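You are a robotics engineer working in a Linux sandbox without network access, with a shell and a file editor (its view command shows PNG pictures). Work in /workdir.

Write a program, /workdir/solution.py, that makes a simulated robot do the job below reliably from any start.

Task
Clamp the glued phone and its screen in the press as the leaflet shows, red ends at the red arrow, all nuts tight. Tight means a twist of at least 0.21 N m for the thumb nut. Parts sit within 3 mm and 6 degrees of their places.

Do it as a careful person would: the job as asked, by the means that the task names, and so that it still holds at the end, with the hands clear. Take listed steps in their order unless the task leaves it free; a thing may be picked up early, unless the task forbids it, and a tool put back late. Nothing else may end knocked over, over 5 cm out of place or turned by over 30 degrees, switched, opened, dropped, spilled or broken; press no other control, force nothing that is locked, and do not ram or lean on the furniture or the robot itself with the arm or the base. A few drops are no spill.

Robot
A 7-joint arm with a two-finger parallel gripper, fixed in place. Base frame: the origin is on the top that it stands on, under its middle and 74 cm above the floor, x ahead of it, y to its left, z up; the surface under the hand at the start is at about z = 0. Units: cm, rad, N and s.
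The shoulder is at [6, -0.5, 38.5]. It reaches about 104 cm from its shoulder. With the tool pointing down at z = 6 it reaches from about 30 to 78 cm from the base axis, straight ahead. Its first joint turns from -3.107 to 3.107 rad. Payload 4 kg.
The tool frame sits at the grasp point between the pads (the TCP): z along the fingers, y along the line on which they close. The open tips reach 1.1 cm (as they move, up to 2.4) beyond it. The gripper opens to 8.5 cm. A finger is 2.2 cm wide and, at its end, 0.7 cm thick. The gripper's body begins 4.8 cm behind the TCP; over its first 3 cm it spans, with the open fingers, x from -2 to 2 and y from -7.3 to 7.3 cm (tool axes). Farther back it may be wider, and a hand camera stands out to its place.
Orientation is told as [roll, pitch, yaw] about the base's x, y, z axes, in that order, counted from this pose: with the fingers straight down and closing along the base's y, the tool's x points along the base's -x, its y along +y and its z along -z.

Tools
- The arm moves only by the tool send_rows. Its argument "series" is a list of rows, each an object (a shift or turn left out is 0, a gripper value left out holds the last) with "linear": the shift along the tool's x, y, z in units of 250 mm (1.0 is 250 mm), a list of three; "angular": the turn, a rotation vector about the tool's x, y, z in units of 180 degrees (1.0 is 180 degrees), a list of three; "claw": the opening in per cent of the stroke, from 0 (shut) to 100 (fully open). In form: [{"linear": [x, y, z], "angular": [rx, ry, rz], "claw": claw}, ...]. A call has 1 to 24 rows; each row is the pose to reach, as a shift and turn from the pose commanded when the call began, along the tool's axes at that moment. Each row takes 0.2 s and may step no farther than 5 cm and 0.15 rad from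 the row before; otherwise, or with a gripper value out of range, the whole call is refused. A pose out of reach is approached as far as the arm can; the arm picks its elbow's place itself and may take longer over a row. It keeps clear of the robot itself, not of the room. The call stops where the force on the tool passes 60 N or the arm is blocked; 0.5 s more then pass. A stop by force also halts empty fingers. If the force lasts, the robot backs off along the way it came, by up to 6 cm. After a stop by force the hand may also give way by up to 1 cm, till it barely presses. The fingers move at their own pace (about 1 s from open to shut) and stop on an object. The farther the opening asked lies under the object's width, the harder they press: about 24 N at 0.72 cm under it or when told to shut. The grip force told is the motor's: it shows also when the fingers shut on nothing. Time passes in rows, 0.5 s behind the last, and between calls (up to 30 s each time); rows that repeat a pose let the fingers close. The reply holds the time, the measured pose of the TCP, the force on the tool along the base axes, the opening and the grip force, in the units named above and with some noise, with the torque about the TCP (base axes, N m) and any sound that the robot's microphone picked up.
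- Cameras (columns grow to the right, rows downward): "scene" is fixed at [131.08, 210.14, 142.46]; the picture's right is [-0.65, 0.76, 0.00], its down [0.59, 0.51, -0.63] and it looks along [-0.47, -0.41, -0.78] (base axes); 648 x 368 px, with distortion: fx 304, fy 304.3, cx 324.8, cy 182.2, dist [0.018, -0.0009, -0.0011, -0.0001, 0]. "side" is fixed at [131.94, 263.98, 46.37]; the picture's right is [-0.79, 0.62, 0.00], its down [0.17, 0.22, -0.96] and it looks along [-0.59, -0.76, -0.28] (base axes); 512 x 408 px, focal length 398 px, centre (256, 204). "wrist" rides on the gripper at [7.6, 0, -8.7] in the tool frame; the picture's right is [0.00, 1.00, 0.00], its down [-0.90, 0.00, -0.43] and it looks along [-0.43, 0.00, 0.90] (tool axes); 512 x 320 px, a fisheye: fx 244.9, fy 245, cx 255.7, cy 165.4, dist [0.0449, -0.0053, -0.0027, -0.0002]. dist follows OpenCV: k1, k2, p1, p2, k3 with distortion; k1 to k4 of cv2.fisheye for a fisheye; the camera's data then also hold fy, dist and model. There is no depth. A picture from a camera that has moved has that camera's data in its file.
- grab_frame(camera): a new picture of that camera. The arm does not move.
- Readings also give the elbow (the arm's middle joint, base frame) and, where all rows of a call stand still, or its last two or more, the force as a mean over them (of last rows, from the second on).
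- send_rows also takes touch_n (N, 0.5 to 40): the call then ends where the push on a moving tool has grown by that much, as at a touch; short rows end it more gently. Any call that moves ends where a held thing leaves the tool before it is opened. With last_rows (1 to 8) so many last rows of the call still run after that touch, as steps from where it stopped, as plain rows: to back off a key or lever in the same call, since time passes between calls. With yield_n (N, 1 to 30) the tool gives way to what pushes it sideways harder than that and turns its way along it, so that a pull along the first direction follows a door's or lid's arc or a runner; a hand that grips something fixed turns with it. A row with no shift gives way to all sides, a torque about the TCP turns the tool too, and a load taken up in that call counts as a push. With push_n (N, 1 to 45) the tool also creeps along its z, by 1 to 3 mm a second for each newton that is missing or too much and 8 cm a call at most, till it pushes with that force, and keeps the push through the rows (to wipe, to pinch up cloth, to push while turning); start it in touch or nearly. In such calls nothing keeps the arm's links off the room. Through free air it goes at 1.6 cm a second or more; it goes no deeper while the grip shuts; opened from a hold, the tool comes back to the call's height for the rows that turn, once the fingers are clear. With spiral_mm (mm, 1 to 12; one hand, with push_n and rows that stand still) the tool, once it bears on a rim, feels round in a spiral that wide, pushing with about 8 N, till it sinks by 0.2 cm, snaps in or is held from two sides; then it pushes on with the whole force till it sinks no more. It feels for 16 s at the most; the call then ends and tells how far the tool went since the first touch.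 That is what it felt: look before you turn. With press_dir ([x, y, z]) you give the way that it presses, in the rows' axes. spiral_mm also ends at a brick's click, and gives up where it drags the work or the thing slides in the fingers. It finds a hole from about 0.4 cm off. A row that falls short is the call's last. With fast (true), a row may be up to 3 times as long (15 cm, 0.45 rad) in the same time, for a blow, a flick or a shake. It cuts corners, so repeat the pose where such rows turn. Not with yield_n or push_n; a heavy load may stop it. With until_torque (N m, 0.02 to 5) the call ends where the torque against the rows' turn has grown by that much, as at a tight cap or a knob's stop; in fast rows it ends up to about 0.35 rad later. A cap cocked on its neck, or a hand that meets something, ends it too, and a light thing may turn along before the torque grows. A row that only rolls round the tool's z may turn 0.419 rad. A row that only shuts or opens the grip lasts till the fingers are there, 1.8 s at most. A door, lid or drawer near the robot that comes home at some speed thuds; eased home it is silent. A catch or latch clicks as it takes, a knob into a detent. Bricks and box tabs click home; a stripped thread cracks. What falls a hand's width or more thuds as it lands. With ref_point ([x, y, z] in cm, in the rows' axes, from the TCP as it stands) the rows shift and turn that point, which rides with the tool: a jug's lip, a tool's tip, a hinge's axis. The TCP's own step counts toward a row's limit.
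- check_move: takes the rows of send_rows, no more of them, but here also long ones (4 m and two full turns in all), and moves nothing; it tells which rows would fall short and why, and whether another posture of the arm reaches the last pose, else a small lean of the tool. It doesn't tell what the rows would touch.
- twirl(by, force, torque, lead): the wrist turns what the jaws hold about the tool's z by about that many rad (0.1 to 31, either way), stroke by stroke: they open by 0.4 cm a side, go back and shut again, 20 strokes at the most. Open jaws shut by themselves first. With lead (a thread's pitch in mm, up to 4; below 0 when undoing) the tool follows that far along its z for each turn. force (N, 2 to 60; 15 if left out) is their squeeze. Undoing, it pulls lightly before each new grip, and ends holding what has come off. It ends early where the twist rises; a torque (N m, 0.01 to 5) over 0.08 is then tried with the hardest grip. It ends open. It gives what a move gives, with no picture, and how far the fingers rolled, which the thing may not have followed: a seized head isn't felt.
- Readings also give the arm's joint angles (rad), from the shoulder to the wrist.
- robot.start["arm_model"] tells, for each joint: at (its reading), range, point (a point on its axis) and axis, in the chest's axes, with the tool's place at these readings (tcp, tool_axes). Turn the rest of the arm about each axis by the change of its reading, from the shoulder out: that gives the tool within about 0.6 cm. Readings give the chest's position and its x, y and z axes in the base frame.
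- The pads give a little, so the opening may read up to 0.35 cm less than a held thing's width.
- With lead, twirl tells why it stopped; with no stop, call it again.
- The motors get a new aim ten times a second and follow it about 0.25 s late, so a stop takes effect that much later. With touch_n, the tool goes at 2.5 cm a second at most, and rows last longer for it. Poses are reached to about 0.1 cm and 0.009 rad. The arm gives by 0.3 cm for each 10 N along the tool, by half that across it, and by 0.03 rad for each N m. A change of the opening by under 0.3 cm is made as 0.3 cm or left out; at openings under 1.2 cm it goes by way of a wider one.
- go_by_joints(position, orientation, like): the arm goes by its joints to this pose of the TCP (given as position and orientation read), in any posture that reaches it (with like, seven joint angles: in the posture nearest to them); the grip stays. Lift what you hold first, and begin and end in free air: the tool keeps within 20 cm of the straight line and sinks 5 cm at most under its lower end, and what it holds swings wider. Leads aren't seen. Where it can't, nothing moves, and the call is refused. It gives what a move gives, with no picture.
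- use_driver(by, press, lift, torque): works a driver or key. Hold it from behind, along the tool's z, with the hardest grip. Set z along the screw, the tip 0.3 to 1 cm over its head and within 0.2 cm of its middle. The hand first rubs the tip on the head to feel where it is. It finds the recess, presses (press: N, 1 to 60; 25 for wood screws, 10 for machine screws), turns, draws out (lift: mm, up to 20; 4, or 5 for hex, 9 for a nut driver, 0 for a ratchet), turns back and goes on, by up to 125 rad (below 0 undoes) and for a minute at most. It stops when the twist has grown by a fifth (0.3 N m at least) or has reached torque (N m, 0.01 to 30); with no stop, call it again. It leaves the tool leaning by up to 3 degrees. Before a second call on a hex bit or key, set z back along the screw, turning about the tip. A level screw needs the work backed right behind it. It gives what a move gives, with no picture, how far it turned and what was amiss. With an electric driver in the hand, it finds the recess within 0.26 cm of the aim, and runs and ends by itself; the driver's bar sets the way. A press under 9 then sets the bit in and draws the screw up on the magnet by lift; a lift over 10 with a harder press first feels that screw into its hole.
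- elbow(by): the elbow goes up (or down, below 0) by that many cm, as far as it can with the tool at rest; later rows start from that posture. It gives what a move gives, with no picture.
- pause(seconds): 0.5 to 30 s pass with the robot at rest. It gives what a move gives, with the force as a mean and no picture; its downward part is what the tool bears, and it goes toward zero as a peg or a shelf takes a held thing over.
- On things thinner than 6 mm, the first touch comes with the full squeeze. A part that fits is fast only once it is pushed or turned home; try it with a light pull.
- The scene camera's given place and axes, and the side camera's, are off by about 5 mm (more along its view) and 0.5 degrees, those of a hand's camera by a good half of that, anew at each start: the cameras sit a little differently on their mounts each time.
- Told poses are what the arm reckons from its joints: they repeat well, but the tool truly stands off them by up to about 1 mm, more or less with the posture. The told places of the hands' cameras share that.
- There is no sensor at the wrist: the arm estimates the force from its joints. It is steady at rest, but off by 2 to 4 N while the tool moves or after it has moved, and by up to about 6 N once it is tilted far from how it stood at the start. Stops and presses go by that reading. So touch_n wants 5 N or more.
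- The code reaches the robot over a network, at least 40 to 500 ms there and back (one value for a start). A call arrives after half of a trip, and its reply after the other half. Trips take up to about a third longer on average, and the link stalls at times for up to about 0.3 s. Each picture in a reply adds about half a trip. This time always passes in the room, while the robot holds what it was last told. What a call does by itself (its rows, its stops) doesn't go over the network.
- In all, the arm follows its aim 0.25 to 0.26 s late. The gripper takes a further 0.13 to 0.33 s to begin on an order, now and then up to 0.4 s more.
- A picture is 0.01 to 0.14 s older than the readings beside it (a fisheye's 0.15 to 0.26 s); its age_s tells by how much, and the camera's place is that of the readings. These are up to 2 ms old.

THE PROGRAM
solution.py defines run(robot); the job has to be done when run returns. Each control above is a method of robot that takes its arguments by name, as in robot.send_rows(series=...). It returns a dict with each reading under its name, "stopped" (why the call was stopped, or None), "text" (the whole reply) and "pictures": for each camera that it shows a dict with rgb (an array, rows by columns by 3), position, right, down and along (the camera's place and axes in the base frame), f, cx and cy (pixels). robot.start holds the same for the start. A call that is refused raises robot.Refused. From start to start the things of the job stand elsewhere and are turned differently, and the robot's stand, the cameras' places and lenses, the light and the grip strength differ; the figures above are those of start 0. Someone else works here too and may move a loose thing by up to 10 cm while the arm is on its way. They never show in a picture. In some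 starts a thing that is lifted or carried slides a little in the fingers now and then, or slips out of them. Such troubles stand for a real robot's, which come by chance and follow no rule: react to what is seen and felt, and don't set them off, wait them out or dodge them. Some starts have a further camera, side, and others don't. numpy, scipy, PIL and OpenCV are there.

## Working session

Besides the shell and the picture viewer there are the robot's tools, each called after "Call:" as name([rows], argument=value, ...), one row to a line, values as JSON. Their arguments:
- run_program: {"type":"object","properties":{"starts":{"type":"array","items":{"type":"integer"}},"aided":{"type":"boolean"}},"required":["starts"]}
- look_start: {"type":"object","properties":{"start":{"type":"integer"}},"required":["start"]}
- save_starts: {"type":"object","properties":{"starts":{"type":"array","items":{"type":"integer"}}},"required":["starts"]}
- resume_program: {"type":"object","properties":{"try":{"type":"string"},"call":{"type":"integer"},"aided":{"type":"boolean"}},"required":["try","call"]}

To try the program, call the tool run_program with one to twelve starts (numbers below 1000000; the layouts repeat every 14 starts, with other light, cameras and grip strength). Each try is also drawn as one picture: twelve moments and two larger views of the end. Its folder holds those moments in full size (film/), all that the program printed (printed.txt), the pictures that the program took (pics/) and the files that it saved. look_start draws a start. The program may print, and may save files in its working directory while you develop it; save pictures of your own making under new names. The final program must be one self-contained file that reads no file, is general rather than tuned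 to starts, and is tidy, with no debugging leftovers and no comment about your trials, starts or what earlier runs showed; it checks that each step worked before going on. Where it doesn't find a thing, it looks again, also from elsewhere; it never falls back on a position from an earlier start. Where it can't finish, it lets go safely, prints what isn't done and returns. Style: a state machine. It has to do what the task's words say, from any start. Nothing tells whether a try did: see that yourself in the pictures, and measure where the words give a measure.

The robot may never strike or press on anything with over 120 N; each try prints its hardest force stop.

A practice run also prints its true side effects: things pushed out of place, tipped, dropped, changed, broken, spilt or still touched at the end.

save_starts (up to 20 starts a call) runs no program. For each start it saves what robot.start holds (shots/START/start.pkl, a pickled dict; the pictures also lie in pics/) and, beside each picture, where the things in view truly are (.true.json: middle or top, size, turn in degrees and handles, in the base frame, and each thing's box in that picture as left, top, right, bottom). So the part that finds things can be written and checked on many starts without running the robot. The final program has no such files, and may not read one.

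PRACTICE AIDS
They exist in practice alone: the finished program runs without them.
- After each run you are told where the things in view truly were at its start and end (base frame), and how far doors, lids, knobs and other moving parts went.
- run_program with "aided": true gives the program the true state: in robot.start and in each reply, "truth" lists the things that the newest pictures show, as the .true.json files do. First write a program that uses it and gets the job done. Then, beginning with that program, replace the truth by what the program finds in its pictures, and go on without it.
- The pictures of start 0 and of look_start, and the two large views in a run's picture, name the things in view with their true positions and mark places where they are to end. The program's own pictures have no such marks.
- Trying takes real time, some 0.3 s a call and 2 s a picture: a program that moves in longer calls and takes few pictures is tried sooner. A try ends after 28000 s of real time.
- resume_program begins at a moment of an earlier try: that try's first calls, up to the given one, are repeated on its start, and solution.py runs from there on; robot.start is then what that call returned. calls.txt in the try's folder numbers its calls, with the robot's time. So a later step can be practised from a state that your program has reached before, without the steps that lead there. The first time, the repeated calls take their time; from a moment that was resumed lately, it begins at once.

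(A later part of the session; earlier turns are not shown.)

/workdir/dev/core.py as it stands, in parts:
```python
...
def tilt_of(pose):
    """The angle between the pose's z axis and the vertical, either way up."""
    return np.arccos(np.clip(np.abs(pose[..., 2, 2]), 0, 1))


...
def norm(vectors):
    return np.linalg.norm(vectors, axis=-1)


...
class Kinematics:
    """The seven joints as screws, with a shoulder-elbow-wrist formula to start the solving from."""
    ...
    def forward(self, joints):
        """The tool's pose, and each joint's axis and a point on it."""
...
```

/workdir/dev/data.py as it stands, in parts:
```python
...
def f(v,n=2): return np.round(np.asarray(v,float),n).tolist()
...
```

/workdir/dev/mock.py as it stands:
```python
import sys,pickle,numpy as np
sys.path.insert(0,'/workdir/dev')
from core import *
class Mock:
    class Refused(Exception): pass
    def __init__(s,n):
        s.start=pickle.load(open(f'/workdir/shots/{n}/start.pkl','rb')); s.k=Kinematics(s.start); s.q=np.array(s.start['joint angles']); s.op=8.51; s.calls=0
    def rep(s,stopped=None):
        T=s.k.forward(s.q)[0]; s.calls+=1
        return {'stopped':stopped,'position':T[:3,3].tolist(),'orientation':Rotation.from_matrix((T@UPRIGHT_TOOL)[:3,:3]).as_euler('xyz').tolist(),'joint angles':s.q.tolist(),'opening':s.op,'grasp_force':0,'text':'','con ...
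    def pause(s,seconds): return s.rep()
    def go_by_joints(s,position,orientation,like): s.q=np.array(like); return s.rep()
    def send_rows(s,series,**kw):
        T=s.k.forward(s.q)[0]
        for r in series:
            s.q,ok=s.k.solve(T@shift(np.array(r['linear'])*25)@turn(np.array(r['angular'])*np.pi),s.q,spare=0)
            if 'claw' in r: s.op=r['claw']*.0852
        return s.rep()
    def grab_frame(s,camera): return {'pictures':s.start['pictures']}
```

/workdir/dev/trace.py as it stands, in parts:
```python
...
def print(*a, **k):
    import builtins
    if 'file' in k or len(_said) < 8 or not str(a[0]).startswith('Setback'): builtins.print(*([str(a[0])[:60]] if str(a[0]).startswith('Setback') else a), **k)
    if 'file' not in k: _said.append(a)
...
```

```bash
cd /workdir && sed -n '200,216p' runs/018_start12/calls.txt | cut -c1-330; cat > tmp/r.py <<'EOF'
from data import *
from mock import Mock
import re
k=Kinematics(Mock(12).start); seen=set()
for path in sorted(glob.glob('/workdir/runs/01[5-9]*/log.txt')):
    for m in re.finditer(r"go_by_joints REFUSED (.*?); nothing moved (\[.*?\]) -> (\[.*?\])",open(path).read()):
        a,b=np.array(eval(m[2])),np.array(eval(m[3])); key=(tuple(a.round(1)),tuple(b.round(1)))
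        if key in seen: continue
        seen.add(key); P=k.forward(np.linspace(a,b,30))[0]; p=P[:,:3,3]; line=np.linspace(p[0],p[-1],60)
        print(path[14:26],f(a),f(b-a,1),'dev',round(norm(p[:,None]-line).min(1).max(),1),'sink',round(min(p[0,2],p[-1,2])-p[:,2].min(),1),'tilt',f(np.degrees(tilt_of(P[[0,15,-1]])),0),'q6',b[5])
EOF
./py tmp/r.py
```

```text
200 435.2 s send_rows
201 437.4 s send_rows
202 439.0 s send_rows
203 441.9 s send_rows
204 443.1 s pause
205 443.3 s grab_frame
206 446.2 s go_by_joints
207 452.0 s go_by_joints
208 454.1 s go_by_joints
209 458.3 s go_by_joints
210 459.5 s pause
211 459.6 s grab_frame
212 462.7 s send_rows
213 464.9 s send_rows
214 466.4 s send_rows
215 468.6 s send_rows
216 470.6 s go_by_joints
016_start19/ [-1.33, 0.78, -0.79, 2.13, -2.12, -0.44, -0.18] [0.3, -0.1, 0.2, 0.1, 0.7, 0.3, 0.0] dev 1.7 sink 0.0 tilt [12.0, 18.0, 22.0] q6 -0.14
016_start19/ [-1.33, 0.78, -0.79, 2.13, -2.12, -0.44, -0.18] [0.2, -0.3, 0.2, 0.3, 0.7, 0.3, -0.3] dev 0.7 sink 0.0 tilt [12.0, 16.0, 18.0] q6 -0.11
016_start27/ [-0.22, 1.21, 0.52, 0.84, 1.79, -0.45, 0.59] [0.0, -0.1, -0.3, 0.3, -0.5, 0.5, 0.5] dev 2.3 sink 0.0 tilt [53.0, 58.0, 54.0] q6 0.09
016_start27/ [-0.22, 1.21, 0.52, 0.84, 1.79, -0.45, 0.59] [0.0, -0.1, -0.3, 0.3, -0.5, 0.5, 0.5] dev 2.3 sink 0.0 tilt [53.0, 58.0, 54.0] q6 0.09
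016_start27/ [-0.22, 1.21, 0.52, 0.84, 1.79, -0.45, 0.59] [-0.0, -0.1, -0.4, 0.2, -0.5, 0.6, 0.5] dev 2.9 sink 0.0 tilt [53.0, 61.0, 60.0] q6 0.15
016_start27/ [-0.22, 1.21, 0.52, 0.84, 1.79, -0.45, 0.59] [-0.1, -0.1, -0.4, 0.1, -0.5, 0.6, 0.5] dev 2.7 sink 0.0 tilt [53.0, 61.0, 60.0] q6 0.13
016_start27/ [-0.2, 1.17, 0.59, 0.82, 1.86, -0.52, 0.48] [-0.0, -0.1, -0.3, 0.3, -0.6, 0.6, 0.6] dev 2.4 sink 0.0 tilt [52.0, 60.0, 57.0] q6 0.06
016_start27/ [-0.19, 1.13, 0.65, 0.79, 1.91, -0.58, 0.38] [-0.0, -0.1, -0.4, 0.3, -0.6, 0.6, 0.6] dev 1.9 sink 0.0 tilt [53.0, 62.0, 59.0] q6 0.02
016_start27/ [-0.19, 1.13, 0.65, 0.79, 1.91, -0.58, 0.38] [0.1, -0.0, -0.2, 0.2, -0.4, 0.5, -0.8] dev 0.8 sink 0.0 tilt [53.0, 62.0, 66.0] q6 -0.05
016_start27/ [-0.19, 1.13, 0.65, 0.79, 1.91, -0.58, 0.38] [0.0, -0.0, -0.3, 0.1, -0.4, 0.6, -0.7] dev 1.3 sink 0.0 tilt [53.0, 66.0, 71.0] q6 0.06
016_start27/ [-0.19, 1.13, 0.65, 0.79, 1.91, -0.58, 0.38] [0.1, -0.1, -0.2, 0.3, -0.3, 0.5, -0.9] dev 1.9 sink 0.0 tilt [53.0, 61.0, 63.0] q6 -0.07
016_start27/ [-0.19, 1.13, 0.65, 0.79, 1.91, -0.58, 0.38] [0.0, -0.1, -0.2, 0.2, -0.6, 0.6, -0.8] dev 2.9 sink 0.0 tilt [53.0, 65.0, 68.0] q6 -0.0
016_start27/ [-0.19, 1.13, 0.65, 0.79, 1.91, -0.58, 0.38] [0.0, -0.1, -0.3, 0.2, -0.3, 0.6, -0.8] dev 1.2 sink 0.0 tilt [53.0, 64.0, 67.0] q6 0.04
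016_start27/ [-0.1, 1.08, 0.48, 0.91, 1.56, -0.11, -0.52] [0.1, -0.0, -0.2, 0.2, -0.4, 0.6, -0.8] dev 0.7 sink 0.0 tilt [68.0, 66.0, 57.0] q6 0.45
016_start27/ [-0.1, 1.08, 0.48, 0.91, 1.56, -0.11, -0.52] [0.0, -0.4, -0.2, 0.4, -0.5, 0.5, -0.5] dev 3.5 sink 0.0 tilt [68.0, 68.0, 58.0] q6 0.42
016_start27/ [-0.1, 1.08, 0.48, 0.91, 1.56, -0.11, -0.52] [0.0, -0.4, -0.2, 0.4, -0.5, 0.6, -0.5] dev 4.0 sink 0.0 tilt [68.0, 69.0, 60.0] q6 0.48
016_start27/ [-0.1, 1.08, 0.48, 0.91, 1.56, -0.11, -0.52] [0.0, -0.3, -0.2, 0.3, -0.4, 0.5, -0.4] dev 2.8 sink 0.0 tilt [68.0, 71.0, 65.0] q6 0.39
016_start27/ [-0.1, 1.08, 0.48, 0.91, 1.56, -0.11, -0.52] [0.1, -0.4, -0.2, 0.4, -0.4, 0.5, -0.4] dev 2.9 sink 0.0 tilt [68.0, 70.0, 64.0] q6 0.4
016_start27/ [-0.1, 1.08, 0.48, 0.91, 1.56, -0.11, -0.52] [-0.0, -0.2, -0.2, 0.1, -0.4, 0.4, -0.2] dev 2.0 sink 0.0 tilt [68.0, 72.0, 68.0] q6 0.33
016_start27/ [-0.1, 1.08, 0.48, 0.91, 1.56, -0.11, -0.52] [0.0, -0.2, -0.3, 0.1, -0.3, 0.5, -0.3] dev 1.6 sink 0.0 tilt [68.0, 72.0, 69.0] q6 0.36
016_start27/ [-0.06, 1.05, 0.61, 0.88, 1.86, -0.2, -0.91] [0.0, -0.4, -0.3, 0.5, -0.7, 0.6, -0.3] dev 4.2 sink 0.0 tilt [68.0, 73.0, 65.0] q6 0.37
016_start27/ [-0.06, 1.05, 0.61, 0.88, 1.86, -0.2, -0.91] [-0.0, -0.3, -0.2, 0.4, -0.5, 0.4, -0.2] dev 2.5 sink 0.0 tilt [68.0, 73.0, 71.0] q6 0.21
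016_start27/ [-0.06, 1.05, 0.61, 0.88, 1.86, -0.2, -0.91] [0.0, -0.3, -0.2, 0.3, -0.6, 0.4, -0.1] dev 2.4 sink 0.0 tilt [68.0, 75.0, 73.0] q6 0.21
016_start27/ [-0.02, 1.04, 0.78, 0.82, 1.94, -0.32, -1.1] [0.0, -0.2, -0.3, 0.3, -0.5, 0.4, -0.2] dev 2.2 sink 0.0 tilt [69.0, 76.0, 76.0] q6 0.11
016_start27/ [-0.02, 1.04, 0.78, 0.82, 1.94, -0.32, -1.1] [0.0, -0.2, -0.3, 0.2, -0.6, 0.6, -0.1] dev 3.9 sink 0.0 tilt [69.0, 82.0, 81.0] q6 0.31
016_start27/ [-0.02, 1.04, 0.78, 0.82, 1.94, -0.32, -1.1] [-0.0, -0.2, -0.3, 0.3, -0.5, 0.5, -0.1] dev 2.4 sink 0.0 tilt [69.0, 77.0, 78.0] q6 0.14
016_start27/ [-0.02, 1.04, 0.9, 0.73, 2.0, -0.43, -1.26] [0.0, -0.2, -0.3, 0.4, -0.5, 0.5, -0.1] dev 2.4 sink 0.0 tilt [69.0, 77.0, 79.0] q6 0.03
016_start27/ [-0.02, 1.04, 0.9, 0.73, 2.0, -0.43, -1.26] [0.0, -0.2, -0.3, 0.3, -0.5, 0.5, -0.1] dev 2.6 sink 0.0 tilt [69.0, 79.0, 82.0] q6 0.07
016_start27/ [-0.02, 1.04, 0.9, 0.73, 2.0, -0.43, -1.26] [0.0, -0.1, -0.3, 0.2, -0.4, 0.5, -0.1] dev 1.6 sink 0.0 tilt [69.0, 79.0, 84.0] q6 0.05
016_start27/ [-0.02, 1.04, 0.9, 0.73, 2.0, -0.43, -1.26] [0.0, -0.2, -0.2, 0.2, -0.6, 0.5, 0.0] dev 2.9 sink 0.0 tilt [69.0, 82.0, 88.0] q6 0.1
016_start27/ [-0.04, 1.03, 0.99, 0.61, 2.05, -0.54, -1.39] [0.0, -0.2, -0.3, 0.4, -0.5, 0.5, -0.1] dev 2.6 sink 0.0 tilt [69.0, 80.0, 83.0] q6 -0.04
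016_start27/ [-0.04, 1.03, 0.99, 0.61, 2.05, -0.54, -1.39] [0.0, -0.2, -0.3, 0.4, -0.5, 0.5, -0.0] dev 2.8 sink 0.0 tilt [69.0, 82.0, 86.0] q6 -0.01
016_start27/ [-0.04, 1.03, 0.99, 0.61, 2.05, -0.54, -1.39] [-0.1, -0.2, -0.5, 0.2, -0.5, 0.7, 0.0] dev 3.5 sink 0.0 tilt [69.0, 85.0, 90.0] q6 0.14
016_start27/ [-0.03, 0.84, 0.67, 0.86, 1.67, -0.04, -1.5] [-0.0, -0.2, -0.5, 0.2, -0.4, 0.6, 0.0] dev 2.6 sink 0.0 tilt [88.0, 88.0, 78.0] q6 0.53
016_start27/ [-0.03, 0.84, 0.67, 0.86, 1.67, -0.04, -1.5] [0.0, -0.3, -0.3, 0.5, -0.6, 0.5, -0.0] dev 3.1 sink 0.0 tilt [88.0, 82.0, 67.0] q6 0.46
016_start27/ [-0.03, 0.84, 0.67, 0.86, 1.67, -0.04, -1.5] [0.0, -0.2, -0.3, 0.3, -0.5, 0.5, 0.0] dev 2.6 sink 0.0 tilt [88.0, 86.0, 74.0] q6 0.47
016_start27/ [-0.03, 0.84, 0.67, 0.86, 1.67, -0.04, -1.5] [0.0, 0.1, -0.4, 0.4, -0.5, 0.4, 1.1] dev 2.3 sink 0.0 tilt [88.0, 78.0, 61.0] q6 0.41
016_start27/ [-0.03, 0.84, 0.67, 0.86, 1.67, -0.04, -1.5] [0.0, -0.0, -0.3, 0.2, -0.4, 0.4, 0.8] dev 0.5 sink 0.0 tilt [88.0, 87.0, 79.0] q6 0.37
016_start27/ [-0.03, 0.84, 0.67, 0.86, 1.67, -0.04, -1.5] [-0.0, -0.0, -0.3, 0.2, -0.4, 0.4, 0.9] dev 1.2 sink 0.0 tilt [88.0, 84.0, 75.0] q6 0.33
016_start27/ [-0.03, 0.84, 0.67, 0.86, 1.67, -0.04, -1.5] [-0.0, -0.0, -0.3, 0.3, -0.5, 0.4, 1.0] dev 1.6 sink 0.0 tilt [88.0, 83.0, 71.0] q6 0.37
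016_start27/ [-0.03, 0.84, 0.67, 0.86, 1.67, -0.04, -1.5] [0.1, -0.1, -0.3, 0.4, -0.3, 0.4, 0.7] dev 1.1 sink 0.0 tilt [88.0, 81.0, 70.0] q6 0.32
016_start27/ [-0.03, 0.84, 0.67, 0.86, 1.67, -0.04, -1.5] [0.0, -0.0, -0.4, 0.4, -0.6, 0.6, 1.2] dev 2.1 sink 0.0 tilt [88.0, 80.0, 63.0] q6 0.51
018_start12/ [-0.33, 1.15, 0.01, 0.99, -0.3, 0.26, -0.25] [0.2, -0.2, -0.1, 0.6, -1.2, -0.7, 0.6] dev 5.8 sink 0.0 tilt [43.0, 50.0, 43.0] q6 -0.45
018_start12/ [-0.33, 1.15, 0.01, 0.99, -0.3, 0.26, -0.25] [0.2, -0.3, -0.1, 0.6, -1.2, -0.8, 0.6] dev 6.6 sink 0.0 tilt [43.0, 52.0, 46.0] q6 -0.49
018_start12/ [-0.33, 1.15, 0.01, 0.99, -0.3, 0.26, -0.25] [0.3, -0.4, 0.2, 0.8, -1.2, -0.6, 0.6] dev 5.3 sink 0.0 tilt [43.0, 46.0, 42.0] q6 -0.29
018_start12/ [-0.33, 1.15, 0.01, 0.99, -0.3, 0.26, -0.25] [0.2, -0.4, -0.2, 0.8, -1.2, -0.8, 0.5] dev 6.9 sink 0.0 tilt [43.0, 50.0, 42.0] q6 -0.58
018_start12/ [-0.33, 1.15, 0.01, 0.99, -0.3, 0.26, -0.25] [0.2, -0.2, 0.0, 0.3, -1.3, -0.7, 0.8] dev 6.5 sink 0.0 tilt [43.0, 56.0, 53.0] q6 -0.43
018_start12/ [-0.22, 1.25, -0.03, 0.6, 0.38, 1.03, 2.19] [-0.2, -0.2, 0.0, 0.2, -0.5, 0.6, -2.3] dev 2.6 sink 0.2 tilt [24.0, 7.0, 20.0] q6 1.6
018_start12/ [-0.22, 1.25, -0.03, 0.6, 0.38, 1.03, 2.19] [-0.1, -0.2, 0.0, 0.1, -0.4, 0.6, -1.7] dev 1.7 sink 0.0 tilt [24.0, 9.0, 11.0] q6 1.59
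```

```bash
cd /workdir && ls && wc -l dev/src/*.py
```

```text
dev
lg
pics
py
res
runs
shots
solution.py
start0
tmp
   34 dev/src/00_head.py
  139 dev/src/10_geometry.py
  137 dev/src/20_robot.py
  147 dev/src/30_arm.py
  127 dev/src/40_camera.py
  101 dev/src/45_fit.py
   52 dev/src/50_room.py
  288 dev/src/55_things.py
  215 dev/src/60_bench.py
  229 dev/src/70_plan.py
  392 dev/src/80_job.py
 1861 total
```

```bash
cd /workdir && cat dev/src/00_head.py dev/src/10_geometry.py dev/src/20_robot.py dev/src/30_arm.py
```

```text
"""Clamps a glued phone and its screen in the repair press, in the leaflet's order.

The wrist camera surveys the table and measures every part before it is taken and before it
is set down. Lengths are in cm, angles in rad, and poses are 4 x 4 matrices in the base frame.
"""
import contextlib
import copy
import heapq
import itertools
import math
from dataclasses import dataclass
from functools import cached_property

import cv2
import numpy as np
from scipy.optimize import linprog
from scipy.spatial.transform import Rotation

X, Y, Z = np.eye(3)
SIGNS = np.array(list(itertools.product((-1, 1), repeat=3)))


class Trouble(Exception):
    """A step did not work out; the state machine decides how to go on."""


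class Dropped(Trouble):
    """The held part has left the fingers."""


class Moved(Trouble):
    """A part no longer lies where it was seen."""


# ---------------------------------------------------------------------------- geometry

def shift(vector):
    vector = np.asarray(vector, float)
    pose = np.broadcast_to(np.eye(4), vector.shape[:-1] + (4, 4)).copy()
    pose[..., :3, 3] = vector
    return pose


def turn(vector):
    vector = np.asarray(vector, float)
    pose = shift(np.zeros_like(vector))
    pose[..., :3, :3] = Rotation.from_rotvec(vector.reshape(-1, 3)).as_matrix().reshape(vector.shape + (3,))
    return pose


def about(axis, angle):
    return turn(np.multiply.outer(angle, axis))


def level(x, y, z, yaw):
    return shift([x, y, z]) @ about(Z, yaw)


def yaw_of(pose):
    return np.arctan2(pose[..., 1, 0], pose[..., 0, 0])


def tilt_of(pose):
    """The angle between the pose's z axis and the vertical, either way up."""
    return np.arccos(np.clip(np.abs(pose[..., 2, 2]), 0, 1))


def rotation_of(pose):
    return Rotation.from_matrix(pose[..., :3, :3].reshape(-1, 3, 3)).as_rotvec().reshape(pose.shape[:-2] + (3,))


def invert(pose):
    return np.linalg.inv(pose)


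def apply(pose, points):
    return np.asarray(points, float) @ np.swapaxes(pose[..., :3, :3], -1, -2) + pose[..., None, :3, 3]


def norm(vectors):
    return np.linalg.norm(vectors, axis=-1)


def unit(vectors):
    return vectors / np.maximum(norm(vectors), 1e-9)[..., None]


def apart(a, b):
    """The level distance between two poses."""
    return norm(a[..., :2, 3] - b[..., :2, 3])


def between(a, b, fractions):
    """Poses on the straight way from a to b."""
    moved = shift(np.multiply.outer(fractions, b[:3, 3] - a[:3, 3]))
    return moved @ a @ about(rotation_of(invert(a) @ b), fractions)


def grid(*axes):
    return np.stack(np.meshgrid(*axes, indexing='ij'), -1).reshape(-1, len(axes)).astype(float)


DOWNWARD = about(X, math.pi)


@dataclass
class Solid:
    """A box whose upright edges are rounded off outward by a radius; without a box, a cylinder."""
    pose: np.ndarray
    half: tuple
    radius: float = 0.0

    @classmethod
    def span(cls, x, y, z, radius=0.0):
        ends = np.array([x, y, z], float)
        return cls(shift(ends.mean(1)), tuple(np.ptp(ends, axis=1) / 2), radius)

    @classmethod
    def rod(cls, x, y, z, radius):
        return cls.span((x, x), (y, y), z, radius)

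    def moved(self, pose):
        return Solid(pose @ self.pose, self.half, self.radius)

    @property
    def extent(self):
        return np.array(self.half) + (self.radius, self.radius, 0)

    @property
    def top(self):
        return self.pose[2, 3] + np.abs(self.pose[2, :3]) @ self.extent

    def corners(self):
        return apply(self.pose, SIGNS * self.extent)

    def skin(self):
        """Points round the upper and the lower rim."""
        rim = about(Z, np.arange(32) * math.pi / 16 + 0.01)[:, :3, 0]
        rim = np.sign(rim) * self.half + rim * self.radius
        rim = np.r_[rim, (rim + np.roll(rim, 1, 0)) / 2]
        return apply(self.pose, np.r_[rim - self.half[2] * Z, rim + self.half[2] * Z])

    def beads(self, spacing):
        """Points along the upright edges and the rims, as rows of x, y, z and radius."""
        half = np.array(self.half) if self.radius < 1.2 else self.extent * (0.8, 0.8, 1)
        radius = self.radius if self.radius < 1.2 else 0.0
        half[2] = max(half[2] - radius * 0.7, 0)
        points = grid(*(np.linspace(-h, h, math.ceil(2 * h / spacing) + 1) for h in half))
        points = points[(np.abs(points) > half - 1e-6).sum(1) >= 2]
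        return np.c_[apply(self.pose, points), np.full(len(points), radius)]

    def distance(self, points):
        """From points to the surface, below 0 inside."""
        out = np.abs((points - self.pose[:3, 3]) @ self.pose[:3, :3]) - self.half
        x, y, z = out[..., 0], out[..., 1], out[..., 2]
        side = np.hypot(np.maximum(x, 0), np.maximum(y, 0)) + np.minimum(np.maximum(x, y), 0) - self.radius
        return np.hypot(np.maximum(side, 0), np.maximum(z, 0)) + np.minimum(np.maximum(side, z), 0)

    def hides(self, eye, points):
        """Whether the solid lies between the eye and each point; its own surface it does not hide."""
        origin = (eye - self.pose[:3, 3]) @ self.pose[:3, :3]
        way = (points - eye) @ self.pose[:3, :3] + 1e-9
        extent = self.extent - 0.06
        near, far = (-extent - origin) / way, (extent - origin) / way
        enter, leave = np.minimum(near, far).max(-1), np.maximum(near, far).min(-1)
        if not any(self.half[:2]):
            square = (way[..., :2] ** 2).sum(-1)
            middle = -(way[..., :2] @ origin[:2]) / square
            depth = np.sqrt(np.maximum(middle ** 2 - (origin[:2] @ origin[:2] - extent[0] ** 2) / square, 0))
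            enter, leave = np.maximum(enter, middle - depth), np.minimum(leave, middle + depth)
        return (enter < leave) & (enter < 1) & (leave > 0)


# ---------------------------------------------------------------------------- the robot's body

STROKE = 8.52
STAND = [
    Solid.span((-9.1, 11.9), (-13, 21.5), (7, 10)),
    Solid.rod(0, 0, (0, 7), 12),
    Solid.rod(6, 0, (10, 43), 4.7),
    Solid.rod(-6, 17, (10, 11.5), 4.5),
    Solid.rod(-6, 17, (10, 88), 2.6),
    Solid.rod(-3.5, 19, (77, 89), 7),
]


def tip_reach(opening):
    """How far the finger tips stand out beyond the TCP."""
    return float(np.interp(opening, (0, 1.72, 3.44, 5.12, 6.85, 8.53), (2.39, 2.4, 2.31, 2.06, 1.68, 1.08)))


def finger_solids(opening):
    inner, tip = opening / 2, tip_reach(opening)
    links = [(1.1, inner, inner + 0.7, tip - 3.75, tip),
             (0.8, inner, inner + 1.3, tip - 4.0, tip - 0.55),
             (1.55, inner, inner + 2.0, tip - 5.0, tip - 3.7),
             (2.0, inner * 0.8, min(7.7, inner + 3.6), tip - 6.0, tip - 4.3),
             (2.0, inner * 0.5, min(7.7, inner + 5.0), -5.6, tip - 5.6)]
    return [Solid.span((-x, x), (side * y0, side * y1), (z0, z1)) for x, y0, y1, z0, z1 in links for side in (-1, 1)]


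PALM = [
    Solid.span((-2.2, 2.2), (-7.5, 7.5), (-10.5, -5.0)),
    Solid.rod(0, 0, (-18, -8.5), 4.5),
    Solid.span((-6.0, -3), (-2.2, 2.2), (-12.7, -8.3)),
    Solid.span((3.7, 10.4), (-2.3, 2.3), (-13.2, -8.2)),
    Solid.span((3.5, 8.6), (-5, 5), (-17.8, -13.9)),
]


class Kinematics:
    """The seven joints as screws, with a shoulder-elbow-wrist formula to start the solving from."""

    def __init__(self, start):
        model = start['arm_model']
        chest = shift(start['chest position'])
        chest[:3, :3] = Rotation.from_matrix(np.array(start['chest axes']).T).as_matrix()
        tool = shift(model['tcp'])
        tool[:3, :3] = Rotation.from_matrix(np.array(model['tool_axes']).T).as_matrix()
        self.low, self.high = np.array(model['range']).T
        self.axes, self.points = unit(np.array(model['axis'])) @ chest[:3, :3].T, apply(chest, model['point'])
        self.tool = chest @ tool
        self.tool, self.axes, self.points = self.forward(-np.array(model['at']))
        self.shoulder = np.r_[self.points[0, :2], self.points[1, 2]]
        self.lengths = np.diff([*self.points[1::2, 2], self.tool[2, 3]])

    def forward(self, joints):
        """The tool's pose, and each joint's axis and a point on it."""
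        pose, axes, points = shift(np.zeros(joints.shape[:-1] + (3,))), [], []
        for axis, point, angle in zip(self.axes, self.points, np.moveaxis(joints, -1, 0)):
            axes.append(pose[..., :3, :3] @ axis)
            points.append(pose[..., :3, :3] @ point + pose[..., :3, 3])
            screw = np.zeros((4, 4))
            screw[:3, :3] = np.cross(np.eye(3), axis)
            screw[:3, 3] = np.cross(point, axis)
            angle = np.asarray(angle)[..., None, None]
            pose = pose @ (np.eye(4) + np.sin(angle) * screw + (1 - np.cos(angle)) * (screw @ screw))
        return pose @ self.tool, np.stack(axes, -2), np.stack(points, -2)

    def posture(self, tools, swivel, flip):
        """Rough joint angles, with the elbow swung out by swivel and the wrist flipped or not."""
        upper, lower, hand = self.lengths
        wrist = tools[:, :3, 3] - hand * tools[:, :3, 2] - self.shoulder
        elbow = np.arccos(np.clip((norm(wrist) ** 2 - upper ** 2 - lower ** 2) / (2 * upper * lower), -1, 0.99))
        lean = np.arccos(unit(wrist)[:, 2]) - np.arctan2(lower * np.sin(elbow), upper + lower * np.cos(elbow))
        arm = turn(unit(wrist) * np.reshape(swivel, (-1, 1))) @ about(Z, np.arctan2(wrist[:, 1], wrist[:, 0])) @ about(Y, lean)
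        rest = np.swapaxes((arm @ about(Y, elbow))[:, :3, :3], 1, 2) @ tools[:, :3, :3] @ self.tool[:3, :3].T

        def split(m, sign):
            return (np.arctan2(sign * m[:, 1, 2], sign * m[:, 0, 2]), sign * np.arccos(np.clip(m[:, 2, 2], -1, 1)),
                    np.arctan2(sign * m[:, 2, 1], -sign * m[:, 2, 0]))

        a, b, c = split(arm, 1)
        d, e, f = split(rest, np.where(flip, -1, 1))
        return np.stack([a, b, -c, elbow, -d, e, -f], -1)

    def solve(self, tools, joints, steps=4, spare=0.05):
        """Joint angles for the tool poses, starting from those given, and which of them reach."""
        for step in range(steps + 1):
            joints = np.clip(joints, self.low + spare, self.high - spare)
            poses, axes, points = self.forward(joints)
            error = np.concatenate([tools[..., :3, 3] - poses[..., :3, 3], 30 * rotation_of(tools @ invert(poses))], -1)
            if step < steps:
                columns = np.concatenate([np.cross(axes, poses[..., None, :3, 3] - points), 30 * axes], -1)
                gram = np.swapaxes(columns, -1, -2) @ columns + np.eye(6)
                change = (columns @ np.linalg.solve(gram, error[..., None]))[..., 0]
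                joints = joints + change / np.maximum(1, np.abs(change).max(-1, keepdims=True) / 0.4)
        return joints, norm(error) < 0.15

    def beads(self, joints):
        """Spheres that cover the upper arm, the forearm and the wrist."""
        tools, _, points = self.forward(joints)
        knots = np.stack([points[..., 1, :], points[..., 3, :], points[..., 5, :], tools[..., :3, 3] - 18 * tools[..., :3, 2]], -2)
        places = np.r_[np.linspace(0.45, 1, 6), np.linspace(1, 2, 8)[1:], np.linspace(2, 3, 4)[1:]]
        radii = np.interp(places, (0.45, 1, 1.4, 2, 3), (5.5, 7.5, 5.2, 6.2, 4.8))
        return np.maximum(1 - np.abs(places[:, None] - np.arange(4)), 0) @ knots, radii


class Space:
    """Tells how near the hand, with what it holds, and the arm come to the things around."""

    def __init__(self, kinematics, solids, opening, load=()):
        self.kinematics, self.solids = kinematics, solids
        self.hand = finger_solids(opening) + PALM + list(load)
        self.hand_beads = np.vstack([solid.beads(2.5) for solid in self.hand])
        self.thin = np.vstack([solid.beads(0.8 if solid.radius else 2.5) for solid in solids if max(solid.half) < 25])

    def hand_gap(self, tools, far=4.0):
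        """The least distance, up to far, for each tool pose."""
        gaps = np.full(len(tools), far)
        centres = tools[:, :3, 3] - 5 * tools[:, :3, 2]
        beads = apply(tools, self.hand_beads[:, :3])
        for solid in self.solids:
            near = solid.distance(centres) < 17 + far
            if near.any() and solid.extent[:2].max() > 1.2:
                gaps[near] = np.minimum(gaps[near], (solid.distance(beads[near]) - self.hand_beads[:, 3]).min(1))
        index, bead = np.nonzero(norm(centres[:, None] - self.thin[:, :3]) < 17 + far)
        local = np.einsum('nji,nj->ni', tools[index, :3, :3], self.thin[bead, :3] - tools[index, :3, 3])
        for solid in self.hand:
            np.minimum.at(gaps, index, solid.distance(local) - self.thin[bead, 3])
        return gaps

    def arm_gap(self, joints):
        beads, radii = self.kinematics.beads(joints)
        return np.min([(solid.distance(beads) - radii).min(-1) for solid in self.solids if max(solid.half) > 1.2], axis=0)

    def gap(self, joints):
        return np.minimum(self.hand_gap(self.kinematics.forward(joints)[0]), self.arm_gap(joints))


# ---------------------------------------------------------------------------- motion

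UPRIGHT_TOOL = np.diag([-1.0, 1.0, -1.0, 1.0])
SWIVELS = (0, 0.4, -0.4, 0.8, -0.8, 1.2, -1.2)
LEAST_BEND = 0.22  # the arm does not stop in a posture whose wrist is straighter than this


def is_bent(joints):
    return np.abs(joints[..., 5]) > LEAST_BEND


class Arm:
    """Moves the robot and keeps its latest readings."""

    def __init__(self, robot):
        self.robot = robot
        self.kinematics = Kinematics(robot.start)
        self.random = np.random.default_rng(0)
        self.note(robot.start)

    def note(self, reply, may_stop=False):
        """Takes over a reply's readings; returns why the call was stopped, where a stop is in order."""
        self.pose = shift(reply['position']) @ turn(Rotation.from_euler('xyz', reply['orientation']).as_rotvec()) @ UPRIGHT_TOOL
        self.joints = np.array(reply['joint angles'])
        self.opening = reply['opening']
        stopped = reply.get('stopped')
        if stopped and 'left the tool' in stopped:
            raise Dropped(stopped)
        if stopped and not may_stop:
            raise Trouble(stopped)
        return stopped

    def radius(self, point):
        """The level distance from the shoulder."""
        return norm((point - self.kinematics.shoulder)[:2])

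    def rest(self, seconds=0.5):
        self.note(self.robot.pause(seconds=seconds))

    def send(self, poses, opening=None, **options):
        claw = {} if opening is None else {'claw': float(np.clip(100 * opening / STROKE, 0, 100))}
        rows = [{'linear': (step[:3, 3] / 25).tolist(), 'angular': (rotation_of(step) / math.pi).tolist(), **claw}
                for step in invert(self.pose) @ np.asarray(poses)]
        return self.note(self.robot.send_rows(series=rows, **options), may_stop=bool(options))

    def glide(self, target, stride=1.5, **options):
        """Moves the tool straight to the target; returns whether a touch, if one was asked for, ended the move."""
        step = invert(self.pose) @ target
        count = math.ceil(max(norm(step[:3, 3]) / stride, norm(rotation_of(step)) / 0.08, 1))
        poses = between(self.pose, target, np.arange(1, count + 1) / count)
        for first in range(0, count, 24):
            if self.send(poses[first:first + 24], **options):
                return True
        if 'push_n' not in options and norm(self.pose[:3, 3] - target[:3, 3]) > 0.6:
            raise Trouble('the arm fell short')
        return False

    def grip(self, opening):
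        self.send([self.pose] * 2, opening)

    def pressing(self, force):
        """The options that make a call push straight down."""
        return {'push_n': force, 'press_dir': (-self.pose[2, :3]).tolist()}

    def feel_for_hole(self):
        self.send([self.pose] * 3, spiral_mm=4, **self.pressing(10))

    def twirl(self, angle, torque, lead):
        """Turns what is between the fingers; returns whether the torque was reached, and how far they rolled."""
        reply = self.robot.twirl(by=angle, force=20, torque=torque, lead=lead)
        stopped = self.note(reply, may_stop=True)
        return bool(stopped) and 'torque asked for' in stopped, reply['fingers rolled']

    def postures(self, tools, space, spare=0.05):
        """The handiest posture for each tool pose and its cost, which is infinite where there is none."""
        options = grid(SWIVELS, (0, 1))
        every = np.repeat(tools, len(options), 0)
        swivel, flip = np.tile(options, (len(tools), 1)).T
        joints = self.kinematics.posture(every, swivel, flip > 0)
        cost = np.full(len(every), np.inf)
        likely = np.flatnonzero((np.abs(joints) < self.kinematics.high + 0.05).all(1))
        if len(likely):
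            joints[likely], reached = self.kinematics.solve(every[likely], joints[likely], spare=spare)
            room = (self.kinematics.high - np.abs(joints[likely])).clip(max=1)
            gap = space.arm_gap(joints[likely])
            strain = 3 * (np.maximum(0, (0.6, 0.3, 0.6, 0.08, 0.9, 0.3, 0.9) - room) ** 2).sum(1) + 0.2 * np.maximum(0, 5 - gap)
            strain += 0.5 * np.abs(swivel[likely]) + 0.5 * flip[likely] + 4 * np.maximum(0, 0.5 - np.abs(joints[likely, 5]))
            cost[likely] = np.where(reached & (gap > 0.5) & is_bent(joints[likely]), strain, np.inf)
        cost, joints = cost.reshape(len(tools), -1), joints.reshape(len(tools), -1, 7)
        return joints[np.arange(len(tools)), cost.argmin(1)], cost.min(1)

    def route(self, goal, space, barred):
        """Postures that lead from here to the goal clear of everything, by a lazy search over raised waypoints."""
        kinematics, count = self.kinematics, 60
        ends = np.array([self.joints, goal])
        end_places, end_gaps = kinematics.forward(ends)[0][:, :3, 3], space.gap(ends)
        share = np.r_[0, 0, 0, 1, 1, 1, self.random.uniform(0, 1, count).round(1)][:, None]
        seeds = ends[0] + share * (ends[1] - ends[0])
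        lifts = np.r_[[Z * height for height in (4, 10, 20) * 2], self.random.uniform((-15, -15, 3), (15, 15, 30), (count, 3))]
        tools = shift(lifts) @ kinematics.forward(seeds)[0]
        seeds[6:] += self.random.normal(0, 0.4, (count, 7)) * (0, 0, 1, 0, 1, 0, 0)
        vias = kinematics.solve(tools, seeds, steps=6, spare=0.1)[0]
        nodes = np.r_[ends, vias[is_bent(vias) & (space.gap(vias) > min(*end_gaps, 2.0))]]
        places = kinematics.forward(nodes)[0][:, :3, 3]
        lengths = norm((nodes[:, None] - nodes) * (20, 20, 12, 15, 8, 8, 3)) + norm(places[:, None] - places) + 6

        def is_free(a, b):
            if any(np.abs(nodes[[a, b]] - pair).max() < 0.08 for pair in barred):
                return False
            path = np.linspace(nodes[a], nodes[b], int(lengths[a, b] / 2.2) + 2)
            away = norm(kinematics.forward(path)[0][:, None, :3, 3] - end_places)
            return (space.gap(path) >= np.minimum(1.8, (end_gaps - 0.15 + 0.1 * away).min(1))).all()

        queue, done = [(lengths[0, 1], 0.0, [0])], set()
        while queue:
            _, cost, path = heapq.heappop(queue)
            if path[-1] in done or (len(path) > 1 and not is_free(*path[-2:])):
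                continue
            if path[-1] == 1:
                return nodes[path]
            done.add(path[-1])
            for node in set(range(len(nodes))) - done:
                total = cost + lengths[path[-1], node]
                heapq.heappush(queue, (total + lengths[node, 1], total, path + [node]))
        return None

    def travel(self, goal, space):
        """Goes by the joints to a posture, on a way that is free."""
        barred = []
        for _ in range(6):
            route = self.route(goal, space, barred)
            if route is None:
                continue
            try:
                for leg in zip(route, route[1:]):
                    pieces = math.ceil(max(np.abs(leg[1] - leg[0])[:6].max() / 0.7, 1))
                    for joints in filter(is_bent, np.linspace(*leg, pieces + 1)[1:]):
                        tool = self.kinematics.forward(joints)[0]
                        angles = Rotation.from_matrix((tool @ UPRIGHT_TOOL)[:3, :3]).as_euler('xyz')
                        self.note(self.robot.go_by_joints(
                            position=tool[:3, 3].tolist(), orientation=angles.tolist(), like=joints.tolist()))
                return
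            except self.robot.Refused:
                barred.append(np.array(leg))
        raise Trouble('there is no free way for the arm')
```

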